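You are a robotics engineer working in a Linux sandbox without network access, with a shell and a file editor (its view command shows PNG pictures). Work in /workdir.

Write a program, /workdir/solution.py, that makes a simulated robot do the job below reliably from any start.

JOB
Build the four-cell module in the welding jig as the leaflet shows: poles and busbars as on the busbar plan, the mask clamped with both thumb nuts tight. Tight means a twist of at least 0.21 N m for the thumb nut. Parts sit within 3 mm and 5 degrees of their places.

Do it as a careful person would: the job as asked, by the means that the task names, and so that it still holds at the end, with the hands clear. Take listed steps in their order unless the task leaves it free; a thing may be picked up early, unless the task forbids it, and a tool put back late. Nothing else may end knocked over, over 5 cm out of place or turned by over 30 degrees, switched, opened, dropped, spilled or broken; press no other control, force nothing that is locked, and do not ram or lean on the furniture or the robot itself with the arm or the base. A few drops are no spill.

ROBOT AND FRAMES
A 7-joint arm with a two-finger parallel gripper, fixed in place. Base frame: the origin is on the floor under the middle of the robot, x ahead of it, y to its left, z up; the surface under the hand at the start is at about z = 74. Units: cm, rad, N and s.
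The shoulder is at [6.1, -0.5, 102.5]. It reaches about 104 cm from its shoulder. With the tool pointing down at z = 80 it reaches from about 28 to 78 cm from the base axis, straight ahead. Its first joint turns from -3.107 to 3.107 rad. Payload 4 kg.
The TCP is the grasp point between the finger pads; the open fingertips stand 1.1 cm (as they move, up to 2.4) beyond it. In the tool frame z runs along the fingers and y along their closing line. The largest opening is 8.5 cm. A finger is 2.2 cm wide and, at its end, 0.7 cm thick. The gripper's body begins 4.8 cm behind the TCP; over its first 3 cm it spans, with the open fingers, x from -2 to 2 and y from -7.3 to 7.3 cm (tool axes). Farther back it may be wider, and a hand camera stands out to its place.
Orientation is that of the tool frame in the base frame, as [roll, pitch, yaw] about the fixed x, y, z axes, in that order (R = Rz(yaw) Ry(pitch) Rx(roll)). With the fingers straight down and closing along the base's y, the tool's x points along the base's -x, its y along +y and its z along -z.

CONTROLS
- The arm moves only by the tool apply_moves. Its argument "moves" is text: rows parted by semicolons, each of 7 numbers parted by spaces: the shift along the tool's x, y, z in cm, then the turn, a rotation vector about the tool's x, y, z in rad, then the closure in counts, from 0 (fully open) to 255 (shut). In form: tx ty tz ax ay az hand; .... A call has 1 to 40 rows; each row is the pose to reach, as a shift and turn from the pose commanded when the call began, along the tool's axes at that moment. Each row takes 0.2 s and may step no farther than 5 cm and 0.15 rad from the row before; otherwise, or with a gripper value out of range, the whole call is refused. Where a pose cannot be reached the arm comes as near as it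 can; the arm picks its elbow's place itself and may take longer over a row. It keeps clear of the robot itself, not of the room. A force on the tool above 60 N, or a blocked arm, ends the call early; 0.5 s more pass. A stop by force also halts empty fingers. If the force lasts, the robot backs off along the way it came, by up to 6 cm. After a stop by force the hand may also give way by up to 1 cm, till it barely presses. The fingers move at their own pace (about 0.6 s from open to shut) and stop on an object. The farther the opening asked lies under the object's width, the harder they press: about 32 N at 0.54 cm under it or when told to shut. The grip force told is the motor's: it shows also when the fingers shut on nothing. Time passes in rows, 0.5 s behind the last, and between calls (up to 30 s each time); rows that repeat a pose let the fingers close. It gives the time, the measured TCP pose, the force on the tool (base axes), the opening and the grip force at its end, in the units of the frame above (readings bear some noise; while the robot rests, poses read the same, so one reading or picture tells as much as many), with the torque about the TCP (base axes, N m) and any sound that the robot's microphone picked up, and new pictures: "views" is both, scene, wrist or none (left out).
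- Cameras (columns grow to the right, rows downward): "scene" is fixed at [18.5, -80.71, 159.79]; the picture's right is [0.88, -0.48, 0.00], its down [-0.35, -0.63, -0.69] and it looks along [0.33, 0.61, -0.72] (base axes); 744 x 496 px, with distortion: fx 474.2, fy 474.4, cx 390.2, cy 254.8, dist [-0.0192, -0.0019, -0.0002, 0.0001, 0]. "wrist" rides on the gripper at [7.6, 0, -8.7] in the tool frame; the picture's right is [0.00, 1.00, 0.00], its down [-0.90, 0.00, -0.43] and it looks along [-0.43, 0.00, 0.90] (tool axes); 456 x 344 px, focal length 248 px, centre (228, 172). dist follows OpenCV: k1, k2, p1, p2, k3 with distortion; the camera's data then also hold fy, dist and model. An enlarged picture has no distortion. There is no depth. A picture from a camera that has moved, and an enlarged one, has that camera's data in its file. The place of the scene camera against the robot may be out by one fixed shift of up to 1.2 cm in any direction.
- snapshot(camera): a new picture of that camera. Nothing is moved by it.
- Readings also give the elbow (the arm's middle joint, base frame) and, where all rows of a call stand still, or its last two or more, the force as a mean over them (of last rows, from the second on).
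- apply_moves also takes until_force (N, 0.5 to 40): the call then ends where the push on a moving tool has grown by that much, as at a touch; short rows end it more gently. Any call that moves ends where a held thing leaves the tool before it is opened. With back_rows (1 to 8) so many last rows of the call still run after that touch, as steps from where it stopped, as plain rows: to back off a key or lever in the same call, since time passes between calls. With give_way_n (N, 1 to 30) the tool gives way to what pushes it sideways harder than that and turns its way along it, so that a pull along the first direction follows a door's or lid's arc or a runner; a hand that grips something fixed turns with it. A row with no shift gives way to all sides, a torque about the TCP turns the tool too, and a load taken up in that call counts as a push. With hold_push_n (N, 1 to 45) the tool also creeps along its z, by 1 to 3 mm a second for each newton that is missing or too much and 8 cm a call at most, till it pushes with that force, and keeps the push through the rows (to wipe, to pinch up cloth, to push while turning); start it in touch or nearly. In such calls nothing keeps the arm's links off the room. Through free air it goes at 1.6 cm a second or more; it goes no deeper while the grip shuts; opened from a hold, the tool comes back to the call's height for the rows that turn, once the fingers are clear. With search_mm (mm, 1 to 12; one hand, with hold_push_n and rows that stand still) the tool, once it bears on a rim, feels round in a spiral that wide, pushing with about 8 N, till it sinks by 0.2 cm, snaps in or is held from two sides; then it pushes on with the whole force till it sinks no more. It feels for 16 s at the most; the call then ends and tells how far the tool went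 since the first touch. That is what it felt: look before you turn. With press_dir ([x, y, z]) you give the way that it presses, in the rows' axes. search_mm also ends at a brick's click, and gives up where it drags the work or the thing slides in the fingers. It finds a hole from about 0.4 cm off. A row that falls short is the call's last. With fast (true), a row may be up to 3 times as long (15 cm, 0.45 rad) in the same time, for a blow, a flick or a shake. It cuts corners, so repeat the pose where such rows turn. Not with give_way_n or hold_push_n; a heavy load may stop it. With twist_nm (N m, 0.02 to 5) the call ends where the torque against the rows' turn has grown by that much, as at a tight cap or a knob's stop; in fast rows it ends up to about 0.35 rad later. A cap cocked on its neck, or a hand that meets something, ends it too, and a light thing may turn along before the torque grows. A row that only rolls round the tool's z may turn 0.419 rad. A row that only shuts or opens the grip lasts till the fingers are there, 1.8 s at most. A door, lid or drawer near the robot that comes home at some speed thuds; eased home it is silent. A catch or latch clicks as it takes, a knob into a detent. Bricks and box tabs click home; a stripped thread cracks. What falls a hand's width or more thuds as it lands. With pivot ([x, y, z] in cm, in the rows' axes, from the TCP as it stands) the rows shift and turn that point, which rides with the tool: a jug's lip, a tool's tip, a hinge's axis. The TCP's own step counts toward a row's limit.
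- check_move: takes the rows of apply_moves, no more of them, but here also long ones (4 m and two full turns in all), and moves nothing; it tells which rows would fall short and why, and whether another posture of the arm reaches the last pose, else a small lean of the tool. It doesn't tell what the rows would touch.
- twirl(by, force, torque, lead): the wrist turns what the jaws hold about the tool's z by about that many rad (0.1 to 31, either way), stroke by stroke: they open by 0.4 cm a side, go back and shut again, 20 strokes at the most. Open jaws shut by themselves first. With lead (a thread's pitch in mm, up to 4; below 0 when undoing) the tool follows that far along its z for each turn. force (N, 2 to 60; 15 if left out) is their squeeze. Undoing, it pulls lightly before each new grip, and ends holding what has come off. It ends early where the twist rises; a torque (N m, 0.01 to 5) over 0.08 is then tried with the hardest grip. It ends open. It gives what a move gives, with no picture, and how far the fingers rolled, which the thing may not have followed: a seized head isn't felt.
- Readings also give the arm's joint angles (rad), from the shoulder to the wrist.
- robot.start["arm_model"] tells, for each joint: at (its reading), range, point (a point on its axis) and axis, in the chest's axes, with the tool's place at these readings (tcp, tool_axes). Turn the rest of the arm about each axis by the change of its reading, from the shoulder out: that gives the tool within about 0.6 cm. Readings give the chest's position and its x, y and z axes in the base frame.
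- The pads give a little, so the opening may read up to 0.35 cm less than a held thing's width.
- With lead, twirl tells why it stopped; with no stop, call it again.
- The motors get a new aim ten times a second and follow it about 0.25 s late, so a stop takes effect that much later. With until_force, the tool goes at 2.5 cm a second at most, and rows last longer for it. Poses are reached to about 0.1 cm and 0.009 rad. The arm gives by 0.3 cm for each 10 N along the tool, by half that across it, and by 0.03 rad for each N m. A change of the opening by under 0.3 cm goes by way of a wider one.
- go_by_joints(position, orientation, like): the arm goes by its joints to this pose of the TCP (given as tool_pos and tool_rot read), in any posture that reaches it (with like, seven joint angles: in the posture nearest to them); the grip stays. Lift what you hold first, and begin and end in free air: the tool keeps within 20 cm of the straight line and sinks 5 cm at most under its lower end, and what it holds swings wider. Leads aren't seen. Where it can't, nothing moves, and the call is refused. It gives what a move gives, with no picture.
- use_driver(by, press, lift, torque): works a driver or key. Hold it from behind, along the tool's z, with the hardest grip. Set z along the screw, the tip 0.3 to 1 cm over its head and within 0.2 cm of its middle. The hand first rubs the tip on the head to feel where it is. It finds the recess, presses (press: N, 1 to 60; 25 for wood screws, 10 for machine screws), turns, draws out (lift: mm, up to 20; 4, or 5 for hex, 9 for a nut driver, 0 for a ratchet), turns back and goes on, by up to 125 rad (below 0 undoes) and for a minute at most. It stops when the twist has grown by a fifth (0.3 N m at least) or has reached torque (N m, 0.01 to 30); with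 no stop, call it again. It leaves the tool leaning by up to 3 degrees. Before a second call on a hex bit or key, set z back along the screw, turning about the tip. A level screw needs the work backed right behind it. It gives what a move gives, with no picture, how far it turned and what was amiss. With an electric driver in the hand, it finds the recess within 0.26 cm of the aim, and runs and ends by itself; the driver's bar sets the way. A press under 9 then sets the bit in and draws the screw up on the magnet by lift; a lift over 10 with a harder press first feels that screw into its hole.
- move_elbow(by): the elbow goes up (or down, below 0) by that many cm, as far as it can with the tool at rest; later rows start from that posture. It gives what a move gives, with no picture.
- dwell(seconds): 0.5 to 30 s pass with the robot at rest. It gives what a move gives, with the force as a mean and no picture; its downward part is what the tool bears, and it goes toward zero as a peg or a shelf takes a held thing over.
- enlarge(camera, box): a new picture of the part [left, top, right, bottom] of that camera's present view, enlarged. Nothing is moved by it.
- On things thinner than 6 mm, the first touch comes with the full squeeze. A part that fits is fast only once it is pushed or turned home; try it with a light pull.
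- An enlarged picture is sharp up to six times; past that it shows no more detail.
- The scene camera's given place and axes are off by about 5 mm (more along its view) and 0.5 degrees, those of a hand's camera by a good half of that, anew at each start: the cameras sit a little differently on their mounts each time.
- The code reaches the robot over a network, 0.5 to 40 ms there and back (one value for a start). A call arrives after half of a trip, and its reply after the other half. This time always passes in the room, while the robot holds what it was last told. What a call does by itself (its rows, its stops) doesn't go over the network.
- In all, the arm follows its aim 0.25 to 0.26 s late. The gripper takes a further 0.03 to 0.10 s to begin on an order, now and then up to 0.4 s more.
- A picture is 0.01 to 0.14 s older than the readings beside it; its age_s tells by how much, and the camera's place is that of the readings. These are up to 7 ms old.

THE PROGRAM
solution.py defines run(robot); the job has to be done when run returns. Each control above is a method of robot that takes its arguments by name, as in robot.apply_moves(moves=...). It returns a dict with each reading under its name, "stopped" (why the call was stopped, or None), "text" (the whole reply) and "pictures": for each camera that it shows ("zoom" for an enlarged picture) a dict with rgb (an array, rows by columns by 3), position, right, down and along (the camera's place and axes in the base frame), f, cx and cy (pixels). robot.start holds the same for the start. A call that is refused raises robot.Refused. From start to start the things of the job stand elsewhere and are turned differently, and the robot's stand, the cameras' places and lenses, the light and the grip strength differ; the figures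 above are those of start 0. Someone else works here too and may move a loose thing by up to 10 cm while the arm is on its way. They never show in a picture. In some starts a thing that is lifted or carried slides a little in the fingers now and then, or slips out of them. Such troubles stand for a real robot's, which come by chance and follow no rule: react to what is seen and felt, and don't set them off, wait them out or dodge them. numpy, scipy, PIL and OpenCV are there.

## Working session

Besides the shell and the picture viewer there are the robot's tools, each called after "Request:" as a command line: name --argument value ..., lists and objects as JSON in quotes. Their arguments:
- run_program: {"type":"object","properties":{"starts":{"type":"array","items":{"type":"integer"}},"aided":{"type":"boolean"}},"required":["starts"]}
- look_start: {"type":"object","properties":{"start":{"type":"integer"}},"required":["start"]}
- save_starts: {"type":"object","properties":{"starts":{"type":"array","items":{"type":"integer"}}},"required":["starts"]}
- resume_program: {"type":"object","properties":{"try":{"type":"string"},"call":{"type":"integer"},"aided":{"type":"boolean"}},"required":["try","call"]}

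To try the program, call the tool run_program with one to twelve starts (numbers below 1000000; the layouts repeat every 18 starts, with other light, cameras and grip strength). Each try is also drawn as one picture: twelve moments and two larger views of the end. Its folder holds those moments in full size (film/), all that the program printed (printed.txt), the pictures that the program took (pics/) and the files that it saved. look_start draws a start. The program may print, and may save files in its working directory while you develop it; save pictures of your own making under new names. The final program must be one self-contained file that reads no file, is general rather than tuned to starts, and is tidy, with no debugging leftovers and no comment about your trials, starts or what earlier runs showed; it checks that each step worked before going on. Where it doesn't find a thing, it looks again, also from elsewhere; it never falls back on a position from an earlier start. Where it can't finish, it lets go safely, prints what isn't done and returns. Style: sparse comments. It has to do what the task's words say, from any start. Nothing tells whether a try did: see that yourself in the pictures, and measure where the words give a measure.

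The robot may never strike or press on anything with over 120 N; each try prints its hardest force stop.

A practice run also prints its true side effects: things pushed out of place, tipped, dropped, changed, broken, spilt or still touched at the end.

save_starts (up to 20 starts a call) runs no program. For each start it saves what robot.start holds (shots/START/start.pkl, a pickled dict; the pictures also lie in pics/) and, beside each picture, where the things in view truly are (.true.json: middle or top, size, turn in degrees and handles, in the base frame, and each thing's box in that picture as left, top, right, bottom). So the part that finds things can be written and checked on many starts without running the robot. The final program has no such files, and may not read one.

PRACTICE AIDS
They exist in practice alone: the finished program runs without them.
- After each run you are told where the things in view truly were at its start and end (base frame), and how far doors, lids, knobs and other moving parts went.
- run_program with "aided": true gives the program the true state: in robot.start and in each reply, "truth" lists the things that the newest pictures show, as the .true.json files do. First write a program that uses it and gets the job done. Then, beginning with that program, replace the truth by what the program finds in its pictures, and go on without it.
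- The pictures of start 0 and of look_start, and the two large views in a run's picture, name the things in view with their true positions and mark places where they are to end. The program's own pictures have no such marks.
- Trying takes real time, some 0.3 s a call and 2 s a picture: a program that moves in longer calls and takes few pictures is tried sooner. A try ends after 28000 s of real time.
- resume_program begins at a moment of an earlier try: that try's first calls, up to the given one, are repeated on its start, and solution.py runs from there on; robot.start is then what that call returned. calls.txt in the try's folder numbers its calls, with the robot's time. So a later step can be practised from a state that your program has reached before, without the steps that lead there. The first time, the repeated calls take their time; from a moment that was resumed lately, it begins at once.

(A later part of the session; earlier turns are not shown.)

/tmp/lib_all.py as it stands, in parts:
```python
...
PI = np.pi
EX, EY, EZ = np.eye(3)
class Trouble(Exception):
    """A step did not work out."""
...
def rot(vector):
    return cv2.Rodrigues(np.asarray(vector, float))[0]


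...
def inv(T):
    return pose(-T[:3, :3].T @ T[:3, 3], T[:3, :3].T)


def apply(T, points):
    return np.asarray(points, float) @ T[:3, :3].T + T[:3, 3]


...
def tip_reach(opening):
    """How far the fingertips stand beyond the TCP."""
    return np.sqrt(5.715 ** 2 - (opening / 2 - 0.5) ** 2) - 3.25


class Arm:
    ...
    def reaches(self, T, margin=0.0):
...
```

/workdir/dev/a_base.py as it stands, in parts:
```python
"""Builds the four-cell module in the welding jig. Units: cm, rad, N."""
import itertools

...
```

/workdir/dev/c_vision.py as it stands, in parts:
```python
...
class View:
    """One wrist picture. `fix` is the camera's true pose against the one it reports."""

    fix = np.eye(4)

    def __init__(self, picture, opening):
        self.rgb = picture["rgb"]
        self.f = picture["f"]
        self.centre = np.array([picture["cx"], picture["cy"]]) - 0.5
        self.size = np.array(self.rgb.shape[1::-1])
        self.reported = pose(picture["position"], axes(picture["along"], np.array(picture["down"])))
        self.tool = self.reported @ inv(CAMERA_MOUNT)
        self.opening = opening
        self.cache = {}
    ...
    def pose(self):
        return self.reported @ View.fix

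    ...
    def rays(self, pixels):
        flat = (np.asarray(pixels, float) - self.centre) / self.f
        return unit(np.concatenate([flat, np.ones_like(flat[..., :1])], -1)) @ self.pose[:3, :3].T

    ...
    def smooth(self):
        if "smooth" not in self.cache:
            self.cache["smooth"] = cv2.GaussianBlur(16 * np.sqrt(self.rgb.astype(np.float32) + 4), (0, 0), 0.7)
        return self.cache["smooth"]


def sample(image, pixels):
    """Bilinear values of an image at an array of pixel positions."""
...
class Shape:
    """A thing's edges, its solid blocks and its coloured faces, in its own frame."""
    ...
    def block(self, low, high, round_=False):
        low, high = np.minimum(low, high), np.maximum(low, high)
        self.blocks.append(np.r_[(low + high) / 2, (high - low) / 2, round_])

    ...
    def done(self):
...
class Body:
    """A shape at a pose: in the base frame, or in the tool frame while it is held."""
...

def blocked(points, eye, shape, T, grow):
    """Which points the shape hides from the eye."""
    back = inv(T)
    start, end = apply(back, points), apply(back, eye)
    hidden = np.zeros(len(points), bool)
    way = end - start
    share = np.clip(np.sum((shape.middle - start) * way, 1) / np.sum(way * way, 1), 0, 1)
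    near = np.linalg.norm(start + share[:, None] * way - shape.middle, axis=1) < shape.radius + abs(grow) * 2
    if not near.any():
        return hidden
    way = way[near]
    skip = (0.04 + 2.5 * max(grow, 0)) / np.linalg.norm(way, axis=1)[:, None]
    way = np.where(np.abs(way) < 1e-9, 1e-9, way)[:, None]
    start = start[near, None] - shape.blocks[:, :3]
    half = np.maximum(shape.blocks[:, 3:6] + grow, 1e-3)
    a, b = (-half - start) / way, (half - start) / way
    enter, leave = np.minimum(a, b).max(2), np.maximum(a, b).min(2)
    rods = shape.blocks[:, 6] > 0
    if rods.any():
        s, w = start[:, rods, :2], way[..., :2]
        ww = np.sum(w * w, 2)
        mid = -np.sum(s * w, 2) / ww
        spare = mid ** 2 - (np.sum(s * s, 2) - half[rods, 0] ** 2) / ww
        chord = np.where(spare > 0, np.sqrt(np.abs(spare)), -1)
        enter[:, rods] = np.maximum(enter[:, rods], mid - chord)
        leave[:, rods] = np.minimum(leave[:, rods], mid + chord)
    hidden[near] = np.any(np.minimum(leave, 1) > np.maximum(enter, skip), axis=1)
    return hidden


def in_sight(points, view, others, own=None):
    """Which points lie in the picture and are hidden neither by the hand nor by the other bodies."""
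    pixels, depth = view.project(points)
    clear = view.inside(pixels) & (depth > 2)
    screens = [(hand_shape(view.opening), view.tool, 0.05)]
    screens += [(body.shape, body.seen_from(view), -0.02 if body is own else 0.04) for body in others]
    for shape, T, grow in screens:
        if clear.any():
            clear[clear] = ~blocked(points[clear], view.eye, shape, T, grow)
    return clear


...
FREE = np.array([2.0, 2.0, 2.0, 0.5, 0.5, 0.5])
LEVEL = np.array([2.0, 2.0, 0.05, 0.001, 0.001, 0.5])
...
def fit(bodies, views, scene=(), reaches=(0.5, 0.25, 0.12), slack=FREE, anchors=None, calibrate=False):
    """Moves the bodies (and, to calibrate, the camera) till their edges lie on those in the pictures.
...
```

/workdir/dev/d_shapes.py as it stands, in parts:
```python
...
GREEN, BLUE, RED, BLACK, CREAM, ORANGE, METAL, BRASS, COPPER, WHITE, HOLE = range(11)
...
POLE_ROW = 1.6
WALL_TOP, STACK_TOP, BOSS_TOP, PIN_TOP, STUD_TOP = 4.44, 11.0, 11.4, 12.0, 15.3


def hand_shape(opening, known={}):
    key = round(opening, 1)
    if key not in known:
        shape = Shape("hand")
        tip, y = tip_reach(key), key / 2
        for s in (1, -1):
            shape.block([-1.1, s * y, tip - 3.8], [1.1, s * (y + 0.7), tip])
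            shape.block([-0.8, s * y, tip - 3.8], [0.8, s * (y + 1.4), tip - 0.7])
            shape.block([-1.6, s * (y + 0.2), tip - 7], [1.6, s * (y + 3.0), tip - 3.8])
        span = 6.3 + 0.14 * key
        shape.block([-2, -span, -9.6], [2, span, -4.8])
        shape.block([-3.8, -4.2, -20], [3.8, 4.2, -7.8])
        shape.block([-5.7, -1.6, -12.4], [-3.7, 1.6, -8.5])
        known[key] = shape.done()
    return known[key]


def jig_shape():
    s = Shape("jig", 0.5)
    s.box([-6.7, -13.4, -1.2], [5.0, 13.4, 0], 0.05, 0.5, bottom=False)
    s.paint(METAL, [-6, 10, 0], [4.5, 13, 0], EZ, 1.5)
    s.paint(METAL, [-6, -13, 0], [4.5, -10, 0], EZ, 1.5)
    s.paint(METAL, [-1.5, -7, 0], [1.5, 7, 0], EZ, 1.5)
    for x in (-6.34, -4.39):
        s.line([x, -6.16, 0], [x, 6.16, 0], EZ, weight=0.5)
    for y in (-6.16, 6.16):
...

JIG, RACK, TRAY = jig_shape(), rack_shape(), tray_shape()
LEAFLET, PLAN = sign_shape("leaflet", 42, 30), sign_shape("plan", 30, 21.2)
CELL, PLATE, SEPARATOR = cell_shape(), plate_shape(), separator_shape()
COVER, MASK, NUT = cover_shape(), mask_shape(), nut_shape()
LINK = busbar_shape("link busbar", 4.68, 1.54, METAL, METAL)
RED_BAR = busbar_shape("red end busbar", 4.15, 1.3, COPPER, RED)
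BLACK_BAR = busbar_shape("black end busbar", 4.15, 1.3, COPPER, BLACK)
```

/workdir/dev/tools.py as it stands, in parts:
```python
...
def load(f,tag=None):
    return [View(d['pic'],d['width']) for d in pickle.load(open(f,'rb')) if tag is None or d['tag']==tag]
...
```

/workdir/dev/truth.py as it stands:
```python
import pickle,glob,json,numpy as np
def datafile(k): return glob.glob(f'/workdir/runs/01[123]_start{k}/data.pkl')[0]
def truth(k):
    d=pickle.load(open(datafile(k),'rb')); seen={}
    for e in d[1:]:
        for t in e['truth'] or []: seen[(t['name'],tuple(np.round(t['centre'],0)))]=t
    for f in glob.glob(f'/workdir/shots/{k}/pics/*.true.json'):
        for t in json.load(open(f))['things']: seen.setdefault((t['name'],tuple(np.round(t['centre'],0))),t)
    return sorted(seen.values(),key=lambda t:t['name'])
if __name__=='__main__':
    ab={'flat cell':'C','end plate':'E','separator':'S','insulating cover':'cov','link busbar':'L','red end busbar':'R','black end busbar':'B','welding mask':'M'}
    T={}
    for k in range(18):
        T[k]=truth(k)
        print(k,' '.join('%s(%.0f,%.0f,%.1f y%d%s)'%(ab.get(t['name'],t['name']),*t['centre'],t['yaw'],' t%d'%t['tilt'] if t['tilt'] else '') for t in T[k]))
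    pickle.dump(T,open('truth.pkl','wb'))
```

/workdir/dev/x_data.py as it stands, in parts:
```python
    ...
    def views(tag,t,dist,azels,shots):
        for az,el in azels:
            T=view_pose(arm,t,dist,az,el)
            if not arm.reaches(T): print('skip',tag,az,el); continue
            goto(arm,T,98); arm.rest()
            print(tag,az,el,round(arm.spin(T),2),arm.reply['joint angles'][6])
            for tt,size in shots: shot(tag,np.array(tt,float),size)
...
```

```bash
cd /workdir/dev; sed -i 's/11.4, 12.0, 15.3$/11.4, 12.0, 14.95/' d_shapes.py
python - <<'E'
s=open('c_vision.py').read()
s=s.replace('''    """One wrist picture. `fix` is the camera's true pose against the one it reports."""

    fix = np.eye(4)
''','''    """One wrist picture. `fix` is the camera's true pose against the one it reports."""

    fix = np.eye(4)
    gain = np.ones(3)
''')
open('c_vision.py','w').write(s)
E
cat > e_find.py <<'E'


# ---------------------------------------------------------------- finding things

TABLE_COLOUR = np.array([81.5, 118, 100])
UPRIGHT = [np.eye(3)]
ON_FACE = [rot(k * PI / 2 * EY) for k in (1, -1)]
ON_EDGE = [rot(k * PI / 2 * EX) for k in (1, -1)]
ROLLED = [rot(angle * EX) for angle in (0, 0.75, PI / 2, PI)]
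LEANING = [rot(-PI / 3 * EY)]

# For each shape: the colour at its middle, how it may rest, the step of the search in yaw, and its levels.
LOOKS = {
    JIG: (None, UPRIGHT, 0.15, (0,)), RACK: (METAL, UPRIGHT, 0.1, (0,)), TRAY: (METAL, UPRIGHT, 0.1, (0,)),
    LEAFLET: (WHITE, LEANING, 0.08, (0.2,)), PLAN: (None, LEANING, 0.1, (0.2,)),
    CELL: (BLUE, UPRIGHT + ON_FACE + ON_EDGE, 0.26, (0, 1)),
    PLATE: (BLACK, UPRIGHT + ON_FACE[:1] + ON_EDGE[:1], 0.26, (0, 1)),
    SEPARATOR: (CREAM, UPRIGHT + ON_FACE[:1], 0.2, (0, 0.8)),
    COVER: (ORANGE, UPRIGHT, 0.1, (0.4, 1.8)),
    MASK: (METAL, UPRIGHT, 0.06, (0, 0.7)),
    LINK: (METAL, ROLLED, 0.26, (0, 0.8, 1.8)),
    RED_BAR: (COPPER, ROLLED, 0.26, (0, 0.8, 1.8)),
    BLACK_BAR: (COPPER, ROLLED, 0.26, (0, 0.8, 1.8)),
    NUT: (BRASS, UPRIGHT + ON_EDGE[:1], 0.8, (0, 0.8)),
}


def balance(views):
    """Takes the green of the table as the reference for all colours."""
    pixels = np.vstack([view.rgb[::4, ::4].reshape(-1, 3) for view in views]).astype(float)
    red, green, blue = pixels.T
    table = (green > 1.2 * red) & (green > 1.05 * blue) & (green > 40)
    if table.sum() < 500:
        raise Trouble("the table is not in sight")
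    View.gain = TABLE_COLOUR / np.median(pixels[table], axis=0)


def ramp(value, zero, one):
    return np.clip((value - zero) / (one - zero), 0, 1)


def colour_maps(view):
    """For each colour how well each pixel matches it; the last layer tells where the hand is not in the way."""
    if "colours" not in view.cache:
        rgb = (cv2.GaussianBlur(view.rgb, (0, 0), 0.5) * View.gain).astype(np.float32)
        light = rgb.max(2)
        warm, cool = (np.log((rgb[..., k] + 8) / (rgb[..., 1] + 8)) for k in (0, 2))
        grey = ramp(np.abs(warm), 0.16, 0.08)
        maps = [None] * 12
        maps[GREEN] = ramp(warm, -0.15, -0.25) * ramp(cool, 0.06, -0.02)
        maps[BLUE] = ramp(cool, 0.08, 0.2) * ramp(warm, -0.15, -0.3)
        maps[RED] = ramp(warm, 0.22, 0.4) * ramp(cool / np.maximum(warm, 0.1), -0.6, -0.35)
        maps[BLACK] = ramp(light, 100, 55) * ramp(warm, -0.27, -0.16) * ramp(warm, 0.45, 0.25) * ramp(cool, 0.2, 0.1)
        maps[CREAM] = grey * ramp(cool, -0.025, -0.055) * ramp(cool, -0.26, -0.18) * ramp(light, 40, 65)
        maps[ORANGE] = ramp(warm, 0.25, 0.4) * ramp(cool, -0.15, -0.3)
        maps[METAL] = grey * ramp(np.abs(cool), 0.12, 0.06) * ramp(light, 45, 80)
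        maps[BRASS] = ramp(cool, -0.2, -0.36) * ramp(warm, -0.25, -0.1) * ramp(warm / np.minimum(cool, -0.1), -0.75, -0.5)
        maps[COPPER] = ramp(warm, 0.08, 0.2) * ramp(cool, -0.03, -0.12)
        maps[WHITE] = grey * ramp(np.abs(cool + 0.03), 0.16, 0.1) * ramp(light, 90, 130)
        maps[HOLE] = ramp(light / cv2.dilate(light, np.ones((7, 7), np.uint8)), 0.85, 0.6)
        grid = np.stack(np.meshgrid(*(np.arange(2, n, 4.0) for n in view.size)), -1)
        far = view.eye + 30 * view.rays(grid.reshape(-1, 2))
        free = ~blocked(far, view.eye, hand_shape(view.opening), view.tool, 0.1).reshape(grid.shape[:2])
        maps[-1] = cv2.resize(free.astype(np.float32), tuple(view.size), interpolation=cv2.INTER_NEAREST)
        view.cache["colours"] = np.round(255 * np.stack(maps)).astype(np.uint8).reshape(12, -1)
    return view.cache["colours"]


def edge_maps(view, blur):
    """The picture's edges as doubled-angle vectors, spread by so many pixels."""
    if "edges" not in view.cache:
        dx, dy = (cv2.Sobel(view.smooth(), cv2.CV_32F, k, 1 - k, scale=1 / 8) for k in (1, 0))
        doubled = np.sum(dx * dx - dy * dy, 2) + 2j * np.sum(dx * dy, 2)
        strength = np.sqrt(np.abs(doubled)).astype(np.float32)
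        angle = np.angle(doubled) / 2
        grid = np.stack(np.meshgrid(*(np.arange(n) for n in view.size)), -1)
        step = np.stack([np.cos(angle), np.sin(angle)], -1)
        crest = (strength >= sample(strength, grid + step)) & (strength > sample(strength, grid - step))
        view.cache["edges"] = (crest * ramp(strength, 1.5, 6) * np.exp(2j * angle)).astype(np.complex64)
    if blur not in view.cache:
        pair = view.cache["edges"].view(np.float32).reshape(view.size[1], view.size[0], 2)
        view.cache[blur] = (cv2.GaussianBlur(pair, (0, 0), blur) * (2.5 * blur)).view(np.complex64).ravel()
    return view.cache[blur]


def look_up(view, local):
    """Flat pixel indices of points in the camera's frame, and how far each can be seen."""
    scale = np.float32(view.f) / np.maximum(local[..., 2], 1)
    u, v = (np.floor(local[..., k] * scale + np.float32(view.centre[k] + 0.5)).astype(np.int32) for k in (0, 1))
    inside = (u >= 0) & (u < view.size[0]) & (v >= 0) & (v < view.size[1]) & (local[..., 2] > 3)
    index = (v * view.size[0] + u) * inside
    return index, inside & (colour_maps(view)[-1][index] > 0)


def votes(points, views, colour):
    """The share of views in which each point shows that colour."""
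    total, count = 0, 0.5
    for view in views:
        index, seen = look_up(view, apply(inv(view.pose), points))
        total, count = total + seen * (colour_maps(view)[colour][index] / 255), count + seen
    return total / count


def thinned(rows, count):
    return rows[np.random.default_rng(0).permutation(len(rows))[:count]].astype(np.float32)


def rate(shape, poses, views, spread, count=60):
    """How well the shape, at each of many poses, explains the colours and the edges in the views."""
    spots = thinned(shape.spots, count)
    rows = thinned(shape.rows[(shape.rows[:, 13] >= 0.5) & (shape.rows[:, 14] == 0)], count)
    corners = rows[:, :3] - 0.3 * rows[:, 12:13] * (rows[:, 6:9] + rows[:, 9:12])
    colours = spots[:, 6].astype(int)
    sums = np.zeros((4, len(poses)))
    for view in views:
        local = (inv(view.pose) @ poses).astype(np.float32)
        middle = local[:, :3, :3] @ shape.middle + local[:, :3, 3]
        near = np.all(np.abs(middle[:, :2]) < middle[:, 2:] * view.size / 2 / view.f + shape.radius * 0.6, axis=1)
        if not near.any():
            continue
        R, t = local[near, :3, :3].transpose(0, 2, 1), local[near, None, :3, 3]
        eye = -np.einsum("nij,nj->ni", R, t[:, 0])
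        distance = np.linalg.norm(middle[near], axis=1)[:, None].astype(np.float32)

        def facing(points, normals):
            return (eye @ normals.T - np.sum(points * normals, 1)) / distance

        index, seen = look_up(view, spots[:, :3] @ R + t)
        weight = seen * ramp(facing(spots[:, :3], spots[:, 3:6]), 0.05, 0.4)
        sums[0, near] += np.sum(weight * colour_maps(view)[colours, index], 1) / 255
        sums[1, near] += weight.sum(1)

        points, tangents = corners @ R + t, rows[:, 3:6] @ R
        index, seen = look_up(view, points)
        a, b = facing(corners, rows[:, 6:9]), facing(corners, rows[:, 9:12])
        crease = (np.minimum(a, b) > 0) & (np.sum(rows[:, 6:9] * rows[:, 9:12], 1) < 0.9)
        weight = seen * (np.maximum(a, b) > 0.1) * np.where(crease, np.float32(0.3), np.float32(1))
        along = tangents[..., :2] * points[..., 2:] - points[..., :2] * tangents[..., 2:]
        along = along[..., 0] - 1j * along[..., 1]
        blur = float(np.clip(np.round(spread * view.f / np.median(distance)), 1, 9))
        match = -(edge_maps(view, blur)[index] * along ** 2).real / (np.abs(along) ** 2 + 1e-6)
        sums[2, near] += np.sum(weight * np.clip(match, 0, 1), 1)
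        sums[3, near] += weight.sum(1)
    return sums[0] / (sums[1] + 0.1 * len(spots)), sums[2] / (sums[3] + 0.1 * len(rows))


def merit(shape, poses, views, spread, count=60):
    colour, edges = rate(shape, poses, views, spread, count)
    return colour * (0.15 + edges)


def placed(shape, middles, rotations):
    poses = np.tile(np.eye(4), (len(middles), 1, 1))
    poses[:, :3, :3] = rotations
    poses[:, :3, 3] = middles - poses[:, :3, :3] @ shape.middle
    return poses


def climb(shape, T, views, sizes, rounds=5):
    """Improves a pose by trying random changes of shrinking size."""
    random = np.random.default_rng(1)
    for shrink in 0.68 ** np.arange(rounds):
        change = random.normal(size=(90, 6)) * sizes * shrink
        change[0] = 0
        poses = placed(shape, apply(T, shape.middle) + change[:, :3],
                       Rotation.from_rotvec(change[:, 3:]).as_matrix() @ T[:3, :3])
        scores = merit(shape, poses, views, 0.6 * sizes[0] * shrink ** 0.5, 110)
        best = np.argsort(-scores)[:6]
        T = placed(shape, apply(T, shape.middle) + change[best, :3].mean(0, keepdims=True),
                   rot(change[best, 3:].mean(0)) @ T[:3, :3])[0]
    return T, scores[best].mean()


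def judge(body, views):
    """One figure for how well a fitted body matches: its edges' score times the match of its colours."""
    return body.score * rate(body.shape, body.T[None], views, 0.1, 200)[0][0] ** 0.5


def seek(shape, views, places, step, table, scene, tries=8):
    """Bodies of this shape whose middles lie near some of the places (x, y), the best first."""
    colour, rests, yaw_step, levels = LOOKS[shape]
    yaws = Rotation.from_rotvec(np.arange(0, 2 * PI, yaw_step)[:, None] * EZ).as_matrix()
    seeds = []
    for rest, level in itertools.product(rests, levels):
        height = table + level + np.abs(rest[2]) @ (shape.high - shape.low) / 2
        middles = np.column_stack([places, np.full(len(places), height)])
        if colour is not None:
            vote = votes(middles, views, colour)
            keep = np.argsort(-vote)[:3000 if colour in (METAL, CREAM, WHITE) else 250]
            middles = middles[keep[vote[keep] > 0.3]]
        seeds.append(placed(shape, np.repeat(middles, len(yaws), 0), np.tile(yaws @ rest, (len(middles), 1, 1))))
    seeds = np.concatenate(seeds)
    if not len(seeds):
        return []
    for count, keep in ((20, 4000), (70, 600)):
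        scores = np.concatenate([merit(shape, part, views, 0.6 * step, count)
                                 for part in np.array_split(seeds, len(seeds) // 5000 + 1)])
        seeds = seeds[np.argsort(-scores)[:keep]]
    sizes = np.r_[0.6 * step, 0.6 * step, 0.3, 0.25 * yaw_step + 0.02, 0.25 * yaw_step + 0.02, 0.5 * yaw_step]
    climbed = []
    while len(seeds) and len(climbed) < 2 * tries:
        climbed.append(climb(shape, seeds[0], views, sizes))
        apart = np.linalg.norm(seeds[:, :3, :3] @ shape.middle + seeds[:, :3, 3] - apply(seeds[0], shape.middle), axis=1)
        alike = np.abs(np.einsum("nij,ij->nj", seeds[:, :3, :3], seeds[0, :3, :3])).min(1) > 0.85
        seeds = seeds[(apart > 2.5 * step) | ~alike]
    bodies = [Body(shape, T) for T, _ in sorted(climbed, key=lambda pair: -pair[1])[:tries]]
    for body in bodies:
        fit([body], views, scene, (0.6 * step, 0.3 * step, 0.12))
        body.score = judge(body, views)
    return sorted(bodies, key=lambda body: -body.score)
E
cat > /tmp/t.py <<'E'
import sys,time; sys.path.insert(0,'/workdir/dev')
from tools import *
from truth import datafile
Z=lambda d:rot(np.radians(d)*EZ)
TR=pickle.load(open('truth.pkl','rb'))
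SH={'flat cell':CELL,'end plate':PLATE,'separator':SEPARATOR,'insulating cover':COVER,'welding mask':MASK,'thumb nut':NUT}
for k in map(int,sys.argv[1:]):
    View.fix=np.eye(4); vs=load(datafile(k),'survey'); balance(vs)
    s=[t for t in TR[k] if t['name']=='separator']; s=max(s,key=lambda t:t['centre'][1])['centre']
    J=np.array([s[0]-3.5,s[1]-28.7,75.2])
    def grid(step): return np.array(list(itertools.product(np.arange(J[0]-24,J[0]+30,step),np.arange(J[1]-60,J[1]+60,step))))
    t=time.time(); b=seek(JIG,vs,grid(2),2,74,[],3); print(k,'jig',round(time.time()-t,1),[((x.T[:3,3]-J).round(1),round(x.score,2)) for x in b])
    fx=[Body(JIG,pose(J)),Body(RACK,pose(J+[-2.5,30,-.4])),Body(TRAY,pose(J+[-3.5,-30.5,-.4]))]
    fit(fx,vs,fx,(1,.5,.25),LEVEL,calibrate=True)
    for name,sh in SH.items():
        t=time.time(); st=0.7 if sh is NUT else 1; bs=seek(sh,vs,grid(st),st,74,fx,10 if sh is CELL else 6)
        tr=[x for x in TR[k] if x['name']==name]; out=[]
        for b in bs:
            d=[np.linalg.norm(b.middle-x['centre']) for x in tr]+[99]; i=np.argmin(d)
            out.append('%.2f:%s'%(b.score,'#%d(%.1f,t%d/%d)'%(i,d[i],np.degrees(np.arccos(b.T[2,2])),tr[i]['tilt']) if d[i]<3 else str(b.middle.round(0).astype(int))))
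        print('  ',sh.name,round(time.time()-t,1),' '.join(out))
E
python /tmp/t.py 3 14
```

```text
3 jig 6.1 [(array([ 0. ,  0.1, -0. ]), np.float64(0.58)), (array([-0.3,  0.6,  0.2]), np.float64(0.28)), (array([-0.2, -8.1,  0.1]), np.float64(0.19))]
   cell 6.5 0.76:#3(0.2,t0/0) 0.76:#2(0.2,t0/0) 0.64:#1(0.1,t0/0) 0.63:#1(0.1,t0/0) 0.55:#0(0.2,t0/0) 0.40:#2(1.1,t0/0) 0.37:#2(0.8,t2/0) 0.34:#3(0.8,t1/0) 0.31:#3(1.4,t0/0) 0.27:#2(1.3,t1/0)
   end plate 5.0 0.67:#0(0.1,t0/0) 0.57:#1(0.1,t90/90) 0.34:#1(1.9,t94/90) 0.34:#1(2.0,t90/90) 0.32:#1(2.8,t89/90) 0.30:#1(2.5,t91/90)
   separator 7.9 0.61:#0(0.2,t1/2) 0.59:#2(0.2,t2/2) 0.55:#1(0.2,t2/2) 0.34:[ 52 -17  79] 0.32:[ 52 -15  79] 0.31:[ 52 -11  79]
   cover 3.5 0.74:#0(0.2,t0/0) 0.56:#0(0.2,t1/0) 0.50:[ 55 -50  76] 0.45:[ 55 -43  76] 0.37:#0(1.8,t4/0) 0.35:[ 55 -41  76]
   mask 25.4 0.70:#0(0.2,t2/0) 0.49:[ 52 -15  75] 0.44:[ 52 -17  75] 0.41:[ 62 -43  76] 0.39:[ 52 -14  75] 0.36:[ 74 -55  74]
   thumb nut 2.3 0.77:[ 46 -27  75] 0.77:[ 46 -27  75] 0.77:[ 46 -27  75] 0.76:[ 46 -27  75] 0.68:[ 36 -32  75] 0.68:[ 36 -32  75]
14 jig 7.5 [(array([-0.1, -0.2,  0.1]), np.float64(0.47)), (array([-0.2, -4.8, -0.5]), np.float64(0.21)), (array([-0.5,  6.6, -0.2]), np.float64(0.18))]
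   cell 6.2 0.71:#1(0.1,t0/0) 0.65:#3(0.1,t0/0) 0.64:#2(0.1,t90/90) 0.63:#2(0.0,t89/90) 0.60:#0(0.2,t89/90) 0.46:#0(1.4,t92/90) 0.41:#1(0.7,t1/0) 0.38:#3(0.8,t1/0) 0.33:[44 45 80] 0.28:#1(1.0,t2/0)
   end plate 4.8 0.70:#1(0.1,t0/0) 0.65:#0(0.1,t0/0) 0.35:#0(0.4,t1/0) 0.28:[23 13 77] 0.24:#1(2.0,t5/0) 0.19:#0(2.8,t5/0)
   separator 7.2 0.66:#2(0.2,t2/2) 0.61:#0(0.3,t0/2) 0.54:#1(0.4,t2/2) 0.40:[50 -4 78] 0.33:#1(1.3,t6/2) 0.32:[43  2 79]
   cover 3.5 0.75:#0(0.1,t0/0) 0.46:[ 44 -35  76] 0.43:#0(1.7,t0/0) 0.35:[ 45 -36  75] 0.33:[ 44 -26  76] 0.30:[ 45 -27  76]
   mask 24.9 0.76:#0(0.2,t4/0) 0.48:[ 35 -53  75] 0.46:#0(2.9,t4/0) 0.35:[ 73 -33  74] 0.35:[ 72 -35  74] 0.34:[42 -3 75]
   thumb nut 2.4 0.75:[58 -4 75] 0.75:[58 -4 75] 0.74:[58 -4 75] 0.74:[58 -4 75] 0.72:[ 60 -27  75] 0.72:[ 60 -27  75]
```

```bash
cd /workdir/dev; python - <<'E'
s=open('c_vision.py').read()
s=s.replace('''def blocked(points''','''def clearance(shape, poses, bodies, cap=3.0):
    """For each pose of the shape, its gap to the nearest of the bodies (below zero where they overlap)."""
    poses = np.reshape(poses, (-1, 4, 4))
    result = np.full(len(poses), float(cap))
    halves = shape.blocks[:, 3:6]
    middles = poses[:, :3, :3] @ shape.middle + poses[:, :3, 3]
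    for body in bodies:
        spans = np.linalg.norm(middles - body.middle, axis=1)
        near = np.flatnonzero(spans < shape.radius + body.shape.radius + cap)
        if not len(near):
            continue
        local = inv(body.T) @ poses[near]
        centres = shape.blocks[:, :3] @ local[:, :3, :3].transpose(0, 2, 1) + local[:, None, :3, 3]
        extents = halves @ np.abs(local[:, :3, :3]).transpose(0, 2, 1)
        apart = centres[:, :, None] - body.shape.blocks[:, :3]
        gaps = (np.abs(apart) - extents[:, :, None] - body.shape.blocks[:, 3:6]).max(3)
        p, i, k = np.nonzero(gaps < cap)
        R, t, a, b = local[p, :3, :3], apart[p, i, k], body.shape.blocks[k, 3:6], halves[i]
        Q = np.abs(R)
        faces = np.abs(np.einsum("ni,nij->nj", t, R)) - np.einsum("ni,nij->nj", a, Q) - b
        one, two = [1, 2, 0], [2, 0, 1]
        edges = (np.abs(t[:, two, None] * R[:, one] - t[:, one, None] * R[:, two])
                 - a[:, one, None] * Q[:, two] - a[:, two, None] * Q[:, one]
                 - b[:, None, one] * Q[:, :, two] - b[:, None, two] * Q[:, :, one])
        edges = np.where(Q < 0.999, edges / np.sqrt(np.maximum(1 - Q * Q, 1e-6)), -np.inf)
        np.minimum.at(result, near[p], np.maximum(gaps[p, i, k], np.maximum(faces.max(1), edges.max((1, 2)))))
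    return result


def lowest(shape, T):
    return np.min(apply(T, shape.blocks[:, :3])[:, 2] - shape.blocks[:, 3:6] @ np.abs(T[2, :3]))


def blocked(points''',1)
s=s.replace("screens = [(hand_shape(view.opening), view.tool, 0.05)]","screens = [(hand_shape(view.opening), view.tool, 0.05)]")
open('c_vision.py','w').write(s)

s=open('d_shapes.py').read()
a=s.index('def hand_shape'); b=s.index('def jig_shape')
s=s[:a]+'''@functools.cache
def gripper_shape(opening, whole):
    s = Shape("hand")
    tip, y = tip_reach(opening), opening / 2
    for k in (1, -1):
        s.block([-1.1, k * y, tip - 3.8], [1.1, k * (y + 0.7), tip])
        s.block([-0.8, k * y, tip - 3.8], [0.8, k * (y + 1.4), tip - 0.7])
        s.block([-1.6, k * (y + 0.2), tip - 7], [1.6, k * (y + 3.0), tip - 3.8])
    span = 6.3 + 0.14 * opening
    s.block([-2, -span, -9.6], [2, span, -4.8])
    if whole:
        s.block([-3.8, -4.2, -20], [3.8, 4.2, -7.8])
        s.block([-5.7, -1.6, -12.4], [-3.7, 1.6, -8.5])
        s.block([3.7, -1.5, -13.3], [9.8, 1.5, -8.2])
        s.block([0, -4.6, -17.3], [7.7, 4.6, -13.3])
        s.block([-4.8, -4.8, -36], [4.8, 4.8, -20])
    return s.done()


def hand_shape(opening, whole=False):
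    """The fingers and the palm; the whole hand also has the camera and the wrist."""
    return gripper_shape(round(float(opening), 1), whole)


def table_shape():
    s = Shape("table")
    s.block([-100, -120, -20], [100, 120, 0])
    return s.done()


'''+s[b:]
s=s.replace("JIG, RACK, TRAY = jig_shape()","TABLE, JIG, RACK, TRAY = table_shape(), jig_shape()")
open('d_shapes.py','w').write(s)
s=open('a_base.py').read().replace("import itertools","import functools\nimport itertools"); open('a_base.py','w').write(s)

s=open('e_find.py').read()
a=s.index('def seek')
s=s[:a]+'''def seed_poses(shape, views, places, step, ground):
    colour, rests, yaw_step, levels = LOOKS[shape]
    seeds = []
    for rest, level in itertools.product(rests, levels):
        period = PI if rest[2, 2] > 0.99 and shape not in (CELL, JIG, RACK, TRAY) else 2 * PI
        yaws = Rotation.from_rotvec(np.arange(0, period - 0.01, yaw_step)[:, None] * EZ).as_matrix()
        height = ground + level + np.abs(rest[2]) @ (shape.high - shape.low) / 2
        middles = np.column_stack([places, np.full(len(places), height)])
        if colour is not None:
            vote = votes(middles, views, colour)
            keep = np.argsort(-vote)[:2500 if colour in (METAL, CREAM, WHITE) else 400]
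            middles = middles[keep[vote[keep] > 0.3]]
        seeds.append(placed(shape, np.repeat(middles, len(yaws), 0), np.tile(yaws @ rest, (len(middles), 1, 1))))
    seeds = np.concatenate(seeds)
    for count, keep in ((20, 8000), (70, 2500)):
        scores = np.concatenate([merit(shape, part, views, 0.6 * step, count)
                                 for part in np.array_split(seeds, len(seeds) // 5000 + 1)])
        seeds = seeds[np.argsort(-scores)[:keep]]
    return seeds


def seek(shape, count, views, places, step, ground, scene, good=0.42):
    """Up to so many bodies of this shape, with their middles near some of the places (x, y)."""
    seeds = seed_poses(shape, views, places, step, ground)
    yaw_step = LOOKS[shape][2]
    sizes = np.r_[0.6 * step, 0.6 * step, 0.3, 0.25 * yaw_step + 0.02, 0.25 * yaw_step + 0.02, 0.5 * yaw_step]
    solid = [body for body in scene if body.shape is not TABLE]
    seeds = seeds[clearance(shape, seeds, solid, 0) > -0.5 - 0.5 * step]
    found, tried = [], []
    while len(found) < count:
        climbed = []
        while len(seeds) and len(climbed) < 10:
            climbed.append(climb(shape, seeds[0], views, sizes))
            middles = seeds[:, :3, :3] @ shape.middle + seeds[:, :3, 3]
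            alike = np.abs(np.einsum("nij,ij->nj", seeds[:, :3, :3], seeds[0, :3, :3])).min(1) > 0.85
            seeds = seeds[(np.linalg.norm(middles - middles[0], axis=1) > 2.2 * step) | ~alike]
        for T, _ in sorted(climbed, key=lambda pair: -pair[1])[:5]:
            tried.append(Body(shape, T))
            settle(tried[-1], views, scene + found, (0.6 * step, 0.3 * step, 0.12))
        tried = [body for body in tried if body.score > good and clearance(shape, body.T, scene + found)[0] > -0.45]
        if not tried:
            break
        found.append(max(tried, key=lambda body: body.score))
        tried.remove(found[-1])
        seeds = seeds[clearance(shape, seeds, found[-1:], 0) > -0.2]
    return found
'''
s=s.replace('''def judge(body, views):
    """One figure for how well a fitted body matches: its edges' score times the match of its colours."""
    return body.score * rate(body.shape, body.T[None], views, 0.1, 200)[0][0] ** 0.5
''','''def settle(body, views, scene, reaches=(0.5, 0.25, 0.12), slack=FREE):
    """Fits the body's edges; its score then also reflects how well its colours match."""
    fit([body], views, scene, reaches, slack)
    twins = np.array([body.T, body.T @ HALF_TURN] if body.shape is CELL else [body.T])
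    colours = rate(body.shape, twins, views, 0.1, 200)[0]
    if np.argmax(colours):
        body.T = twins[1]
        fit([body], views, scene, reaches[-1:], slack)
    body.score *= colours.max() ** 0.5
''')
s=s.replace("UPRIGHT = [np.eye(3)]","HALF_TURN = pose(rotation=rot(PI * EZ))\nUPRIGHT = [np.eye(3)]")
s=s.replace("MASK: (METAL, UPRIGHT, 0.06, (0, 0.7))","MASK: (METAL, UPRIGHT, 0.08, (0.5,))")
s=s.replace("CELL: (BLUE, UPRIGHT + ON_FACE + ON_EDGE,","CELL: (BLUE, UPRIGHT + ON_FACE[:1] + ON_EDGE[:1],")
s=s.replace("ON_FACE[:1]","ON_FACE").replace("ON_EDGE[:1]","ON_EDGE").replace("[rot(k * PI / 2 * EY) for k in (1, -1)]","[rot(PI / 2 * EY)]").replace("[rot(k * PI / 2 * EX) for k in (1, -1)]","[rot(PI / 2 * EX)]")
s=s.replace("shape not in (CELL, JIG, RACK, TRAY)","shape not in (JIG, RACK, TRAY)")
open('e_find.py','w').write(s)
E
cat > /tmp/t.py <<'E'
import sys,time; sys.path.insert(0,'/workdir/dev')
from tools import *
from truth import datafile
Z=lambda d:rot(np.radians(d)*EZ)
TR=pickle.load(open('truth.pkl','rb'))
SH={'flat cell':(CELL,4,1),'end plate':(PLATE,2,1),'separator':(SEPARATOR,3,1),'insulating cover':(COVER,1,1),'welding mask':(MASK,1,1.4),'thumb nut':(NUT,2,.7)}
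for k in map(int,sys.argv[1:]):
    View.fix=np.eye(4); vs=load(datafile(k),'survey'); balance(vs)
    s=[t for t in TR[k] if t['name']=='separator']; s=max(s,key=lambda t:t['centre'][1])['centre']
    J=np.array([s[0]-3.5,s[1]-28.7,75.2])
    def grid(step): return np.array(list(itertools.product(np.arange(J[0]-24,J[0]+30,step),np.arange(J[1]-60,J[1]+60,step))))
    fx=[]; line='%d '%k
    for sh in (JIG,RACK,TRAY,LEAFLET,PLAN):
        t=time.time(); b=seek(sh,1,vs,grid(2),2,74,fx,0.1); fx+=b
        line+=' %s %.0fs '%(sh.name,time.time()-t)+(str((b[0].T[:3,3]-J).round(1))+' y%.0f %.2f'%(np.degrees(np.arctan2(b[0].T[1,0],b[0].T[0,0])),b[0].score) if b else 'NONE')
    print(line)
    fit(fx[:3],vs,fx,(.5,.25),LEVEL,calibrate=True)
    line='    '
    for name,(sh,n,st) in SH.items():
        t=time.time(); bs=seek(sh,n+1,vs,grid(st),st,74,fx,0.2); fx+=bs[:n]
        tr=[x for x in TR[k] if x['name']==name]; out=[]
        for b in bs:
            d=[np.linalg.norm(b.middle-x['centre']) for x in tr]+[99]; i=np.argmin(d)
            ok=d[i]<.5 and abs(np.degrees(np.arccos(b.T[2,2]))-tr[i]['tilt'])<4
            out.append('%.2f%s'%(b.score,'' if ok else ':#%d(%.1f,t%d/%d)'%(i,d[i],np.degrees(np.arccos(b.T[2,2])),tr[i]['tilt']) if d[i]<3 else str(b.middle.round(0).astype(int)).replace(' ',',')))
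        line+=' | %s %.0fs %s'%(sh.name[:4],time.time()-t,' '.join(out))
    print(line,flush=True)
E
export OMP_NUM_THREADS=1 OPENBLAS_NUM_THREADS=1; (timeout 560 python /tmp/t.py 0 1 2 3 4 5 > /tmp/o1 2>&1 & sleep 1; timeout 560 python /tmp/t.py 6 7 8 10 12 16 > /tmp/o2 2>&1; wait); cat /tmp/o1 /tmp/o2
```

```text
0  jig 9s [ 0.2 -0.  -0.6] y0 0.42 rack 5s [-2.6 29.9 -1.1] y180 0.46 tray 4s [ -3.3 -30.5  -1.1] y-180 0.62 leaflet 6s [-12.1 -18.   -1. ] y-89 0.25 plan 8s [ 16.7 -39.8  -1.7] y11 0.60
     | cell 11s 0.61:#3(0.5,t0/0) 0.60 0.56:#1(0.6,t0/0) 0.56:#2(0.6,t0/0) | end  11s 0.68:#1(0.6,t0/0) 0.67:#0(0.6,t1/0) 0.29[85,14,80] | sepa 16s 0.58 0.55 0.53 0.45[91,-7,75] | cove 7s 0.68:#0(0.8,t3/0) 0.68:#0(0.7,t3/0) | mask 9s 0.72:#0(0.6,t1/0) 0.22[91,-6,75] | thum 6s 0.70[,43,-56,,74] 0.60[,43,-16,,74]
1  jig 9s [-0.1  0.1  0.5] y180 0.34 rack 6s [-2.4 30.1 -0.2] y-180 0.38 tray 5s [ -3.5 -30.4  -0.2] y-0 0.47 leaflet 6s [21.7  0.6 -0.2] y-2 0.48 plan 8s NONE
     | cell 11s 0.76 0.72 0.63 0.58 | end  10s 0.81 0.80 0.27[84,18,79] | sepa 12s 0.62 0.60 0.56 0.55 | cove 7s 0.70 0.69 | mask 8s 0.78 0.47[,88,-41,,75] | thum 5s 0.72[,43,-47,,75] 0.72 0.24[87,17,75]
2  jig 10s [-0.  -0.  -0.1] y1 0.28 rack 5s [-2.2 30.2 -0.6] y0 0.45 tray 5s [ -3.9 -30.7  -0.4] y180 0.51 leaflet 7s [22.7 13.6 -0.8] y0 0.47 plan 9s [ 18.3 -36.5  -1. ] y-16 0.53
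     | cell 12s 0.63 0.60 0.55 0.41 | end  13s 0.59 0.57 | sepa 12s 0.58 0.49:#0(0.7,t3/2) 0.55 0.61:#0(0.5,t1/2) | cove 6s 0.54 0.41 | mask 10s 0.57 | thum 5s 0.51[,27,-38,,75] 0.51[,25,-29,,75]
3  jig 9s [ 0.   0.1 -0. ] y0 0.58 rack 5s [-2.4 30.1 -0.5] y0 0.46 tray 5s [ -3.5 -30.4  -0.6] y-180 0.67 leaflet 5s [23.1 10.6 -0.8] y-4 0.63 plan 8s [ 14.7 -37.9  -0.7] y7 0.59
     | cell 10s 0.76 0.75 0.62 0.55 | end  8s 0.67 0.57 | sepa 12s 0.62 0.65[,81,-22,,75] 0.72[84,,7,74] 0.57 | cove 6s 0.73 0.64 | mask 6s  | thum 5s 0.77[,46,-27,,75] 0.68[,36,-32,,75]
4  jig 10s [-0.1  0.1  0.2] y-0 0.54 rack 6s [-2.5 30.1 -0.2] y-180 0.45 tray 5s [ -3.5 -30.3  -0.2] y180 0.57 leaflet 7s [19.7 12.9 -0.4] y2 0.65 plan 9s [19.5 18.7 -0.4] y2 0.65
     | cell 12s 0.77 0.75 0.68 0.66 0.29[,79,-57,,80] | end  10s 0.73 0.68 | sepa 13s 0.59 0.59 0.58 0.54 | cove 6s 0.74 0.74 | mask 9s 0.80 0.20[,80,-59,,75] | thum 4s 0.74[,38,-29,,75] 0.68[,42,-63,,75]
5  jig 9s [-0.2 -0.2  0.2] y-0 0.36 rack 6s [-2.5 30.2 -0.2] y0 0.37 tray 5s [ -3.6 -30.5  -0.3] y-0 0.50 leaflet 6s [21.2  6.8  0. ] y4 0.47 plan 8s [21.5  2.3  0.1] y3 0.52
     | cell 9s 0.63:#0(0.8,t95/90) 0.55 0.49 0.30:#2(2.5,t5/0) 0.22[,83,-50,,78] | end  9s 0.65 0.64 | sepa 12s 0.51 0.70[,82,-13,,74] 0.51:#0(0.5,t0/2) 0.54[82,14,75] | cove 5s 0.63 0.63 | mask 8s 0.55 0.41[,77,-53,,75] | thum 4s 0.75[,41,-60,,75] 0.60[,35,-37,,75]
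6  jig 9s [ 0.  -0.1  0.4] y0 0.52 rack 5s [-2.6 30.   0. ] y-0 0.48 tray 4s [ -3.5 -30.6  -0. ] y180 0.69 leaflet 6s [22.8  8.8 -0.3] y8 0.64 plan 8s [22.7 15.  -0.1] y8 0.61
     | cell 8s 0.66:#2(0.5,t89/90) 0.61 0.61 0.61 | end  11s 0.75 0.70 | sepa 16s 0.62:#2(0.6,t3/2) 0.63:#1(0.6,t1/2) 0.61:#0(0.6,t1/2) 0.60:#1(0.6,t1/2) | cove 7s 0.67 0.65 | mask 9s 0.78 0.40[,84,-36,,75] | thum 5s 0.79[,39,-59,,75] 0.64[,34,-36,,75]
7  jig 10s [ 0.1 -0.1  0.2] y-0 0.51 rack 6s [-2.4 29.9 -0.3] y180 0.45 tray 6s [ -3.4 -30.6  -0.3] y180 0.56 leaflet 6s [23.9  9.2 -0.8] y0 0.58 plan 9s [23.7 15.3 -0.5] y-0 0.53
     | cell 11s 0.65 0.66 0.64 0.59 | end  10s 0.76 0.75 | sepa 13s 0.58 0.56 0.55 | cove 7s 0.73 0.72 | mask 8s 0.79 0.39[,86,-39,,75] | thum 5s 0.60[,37,-26,,75] 0.51[,49,-50,,75] 0.42[67,49,76]
8  jig 8s [-0.  -0.   0.2] y-0 0.54 rack 5s [-2.5 29.9 -0.3] y-180 0.37 tray 5s [ -3.6 -30.5  -0.3] y180 0.61 leaflet 6s [20.   3.7 -0.4] y-6 0.43 plan 8s [22.3 20.8 -0.8] y-7 0.66
     | cell 12s 0.59 0.60 0.50 0.49 | end  10s 0.70 0.63 | sepa 10s 0.60 0.49 | cove 6s 0.64 0.64 | mask 8s 0.42[,88,-32,,74] | thum 6s 0.68[,53,-48,,75] 0.62[,40,-25,,75]
10  jig 9s [-0.1  0.1 -0.2] y0 0.53 rack 5s [-2.6 30.  -0.7] y-180 0.45 tray 5s [ -3.6 -30.3  -0.7] y180 0.64 leaflet 6s [22.1 -2.8 -0.6] y-3 0.44 plan 7s [ 21.4 -25.1  -1. ] y-0 0.73
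     | cell 13s 0.77 0.58 0.55 0.50 | end  9s 0.61 0.60 | sepa 12s 0.59 0.59 0.63 0.58 | cove 6s 0.67 0.67 | mask 9s 0.75 | thum 6s 0.65[,57,-58,,74] 0.65[,42,-20,,75]
12  jig 10s [ 0.2 -0.1  0. ] y0 0.39 rack 5s [-2.4 29.8 -0.7] y0 0.36 tray 6s [ -3.9 -30.5  -0.5] y180 0.56 leaflet 6s [24.  10.2 -1.3] y4 0.44 plan 10s [23.8 19.3 -1.4] y7 0.36
     | cell 13s 0.54 0.56 0.51 0.50 | end  9s 0.58 0.55 | sepa 14s 0.54 0.59:#0(0.5,t0/2) 0.50:#1(0.5,t0/2) 0.42[,77,-41,,74] | cove 7s 0.53:#0(0.5,t0/0) 0.47 | mask 9s 0.34[,81,-30,,74] | thum 5s 0.55[,47,-52,,75] 0.51[,67,-35,,75]
16  jig 9s [0.2 0.1 0.2] y-0 0.47 rack 6s [-2.4 30.1 -0.3] y0 0.43 tray 5s [ -3.4 -30.7  -0.2] y-180 0.58 leaflet 6s [23.  27.6 -0.8] y-1 0.34 plan 8s [23.3 11.9 -1.1] y1 0.43
     | cell 10s 0.70 0.69 0.65 0.61 | end  8s 0.76 0.75 | sepa 13s 0.63 0.63 0.63 0.60 | cove 6s 0.76 0.76 | mask 7s 0.39[,88,-35,,74] 0.22[90,10,75] | thum 4s 0.72[,74,-21,,75] 0.71[,42,-26,,75]
```

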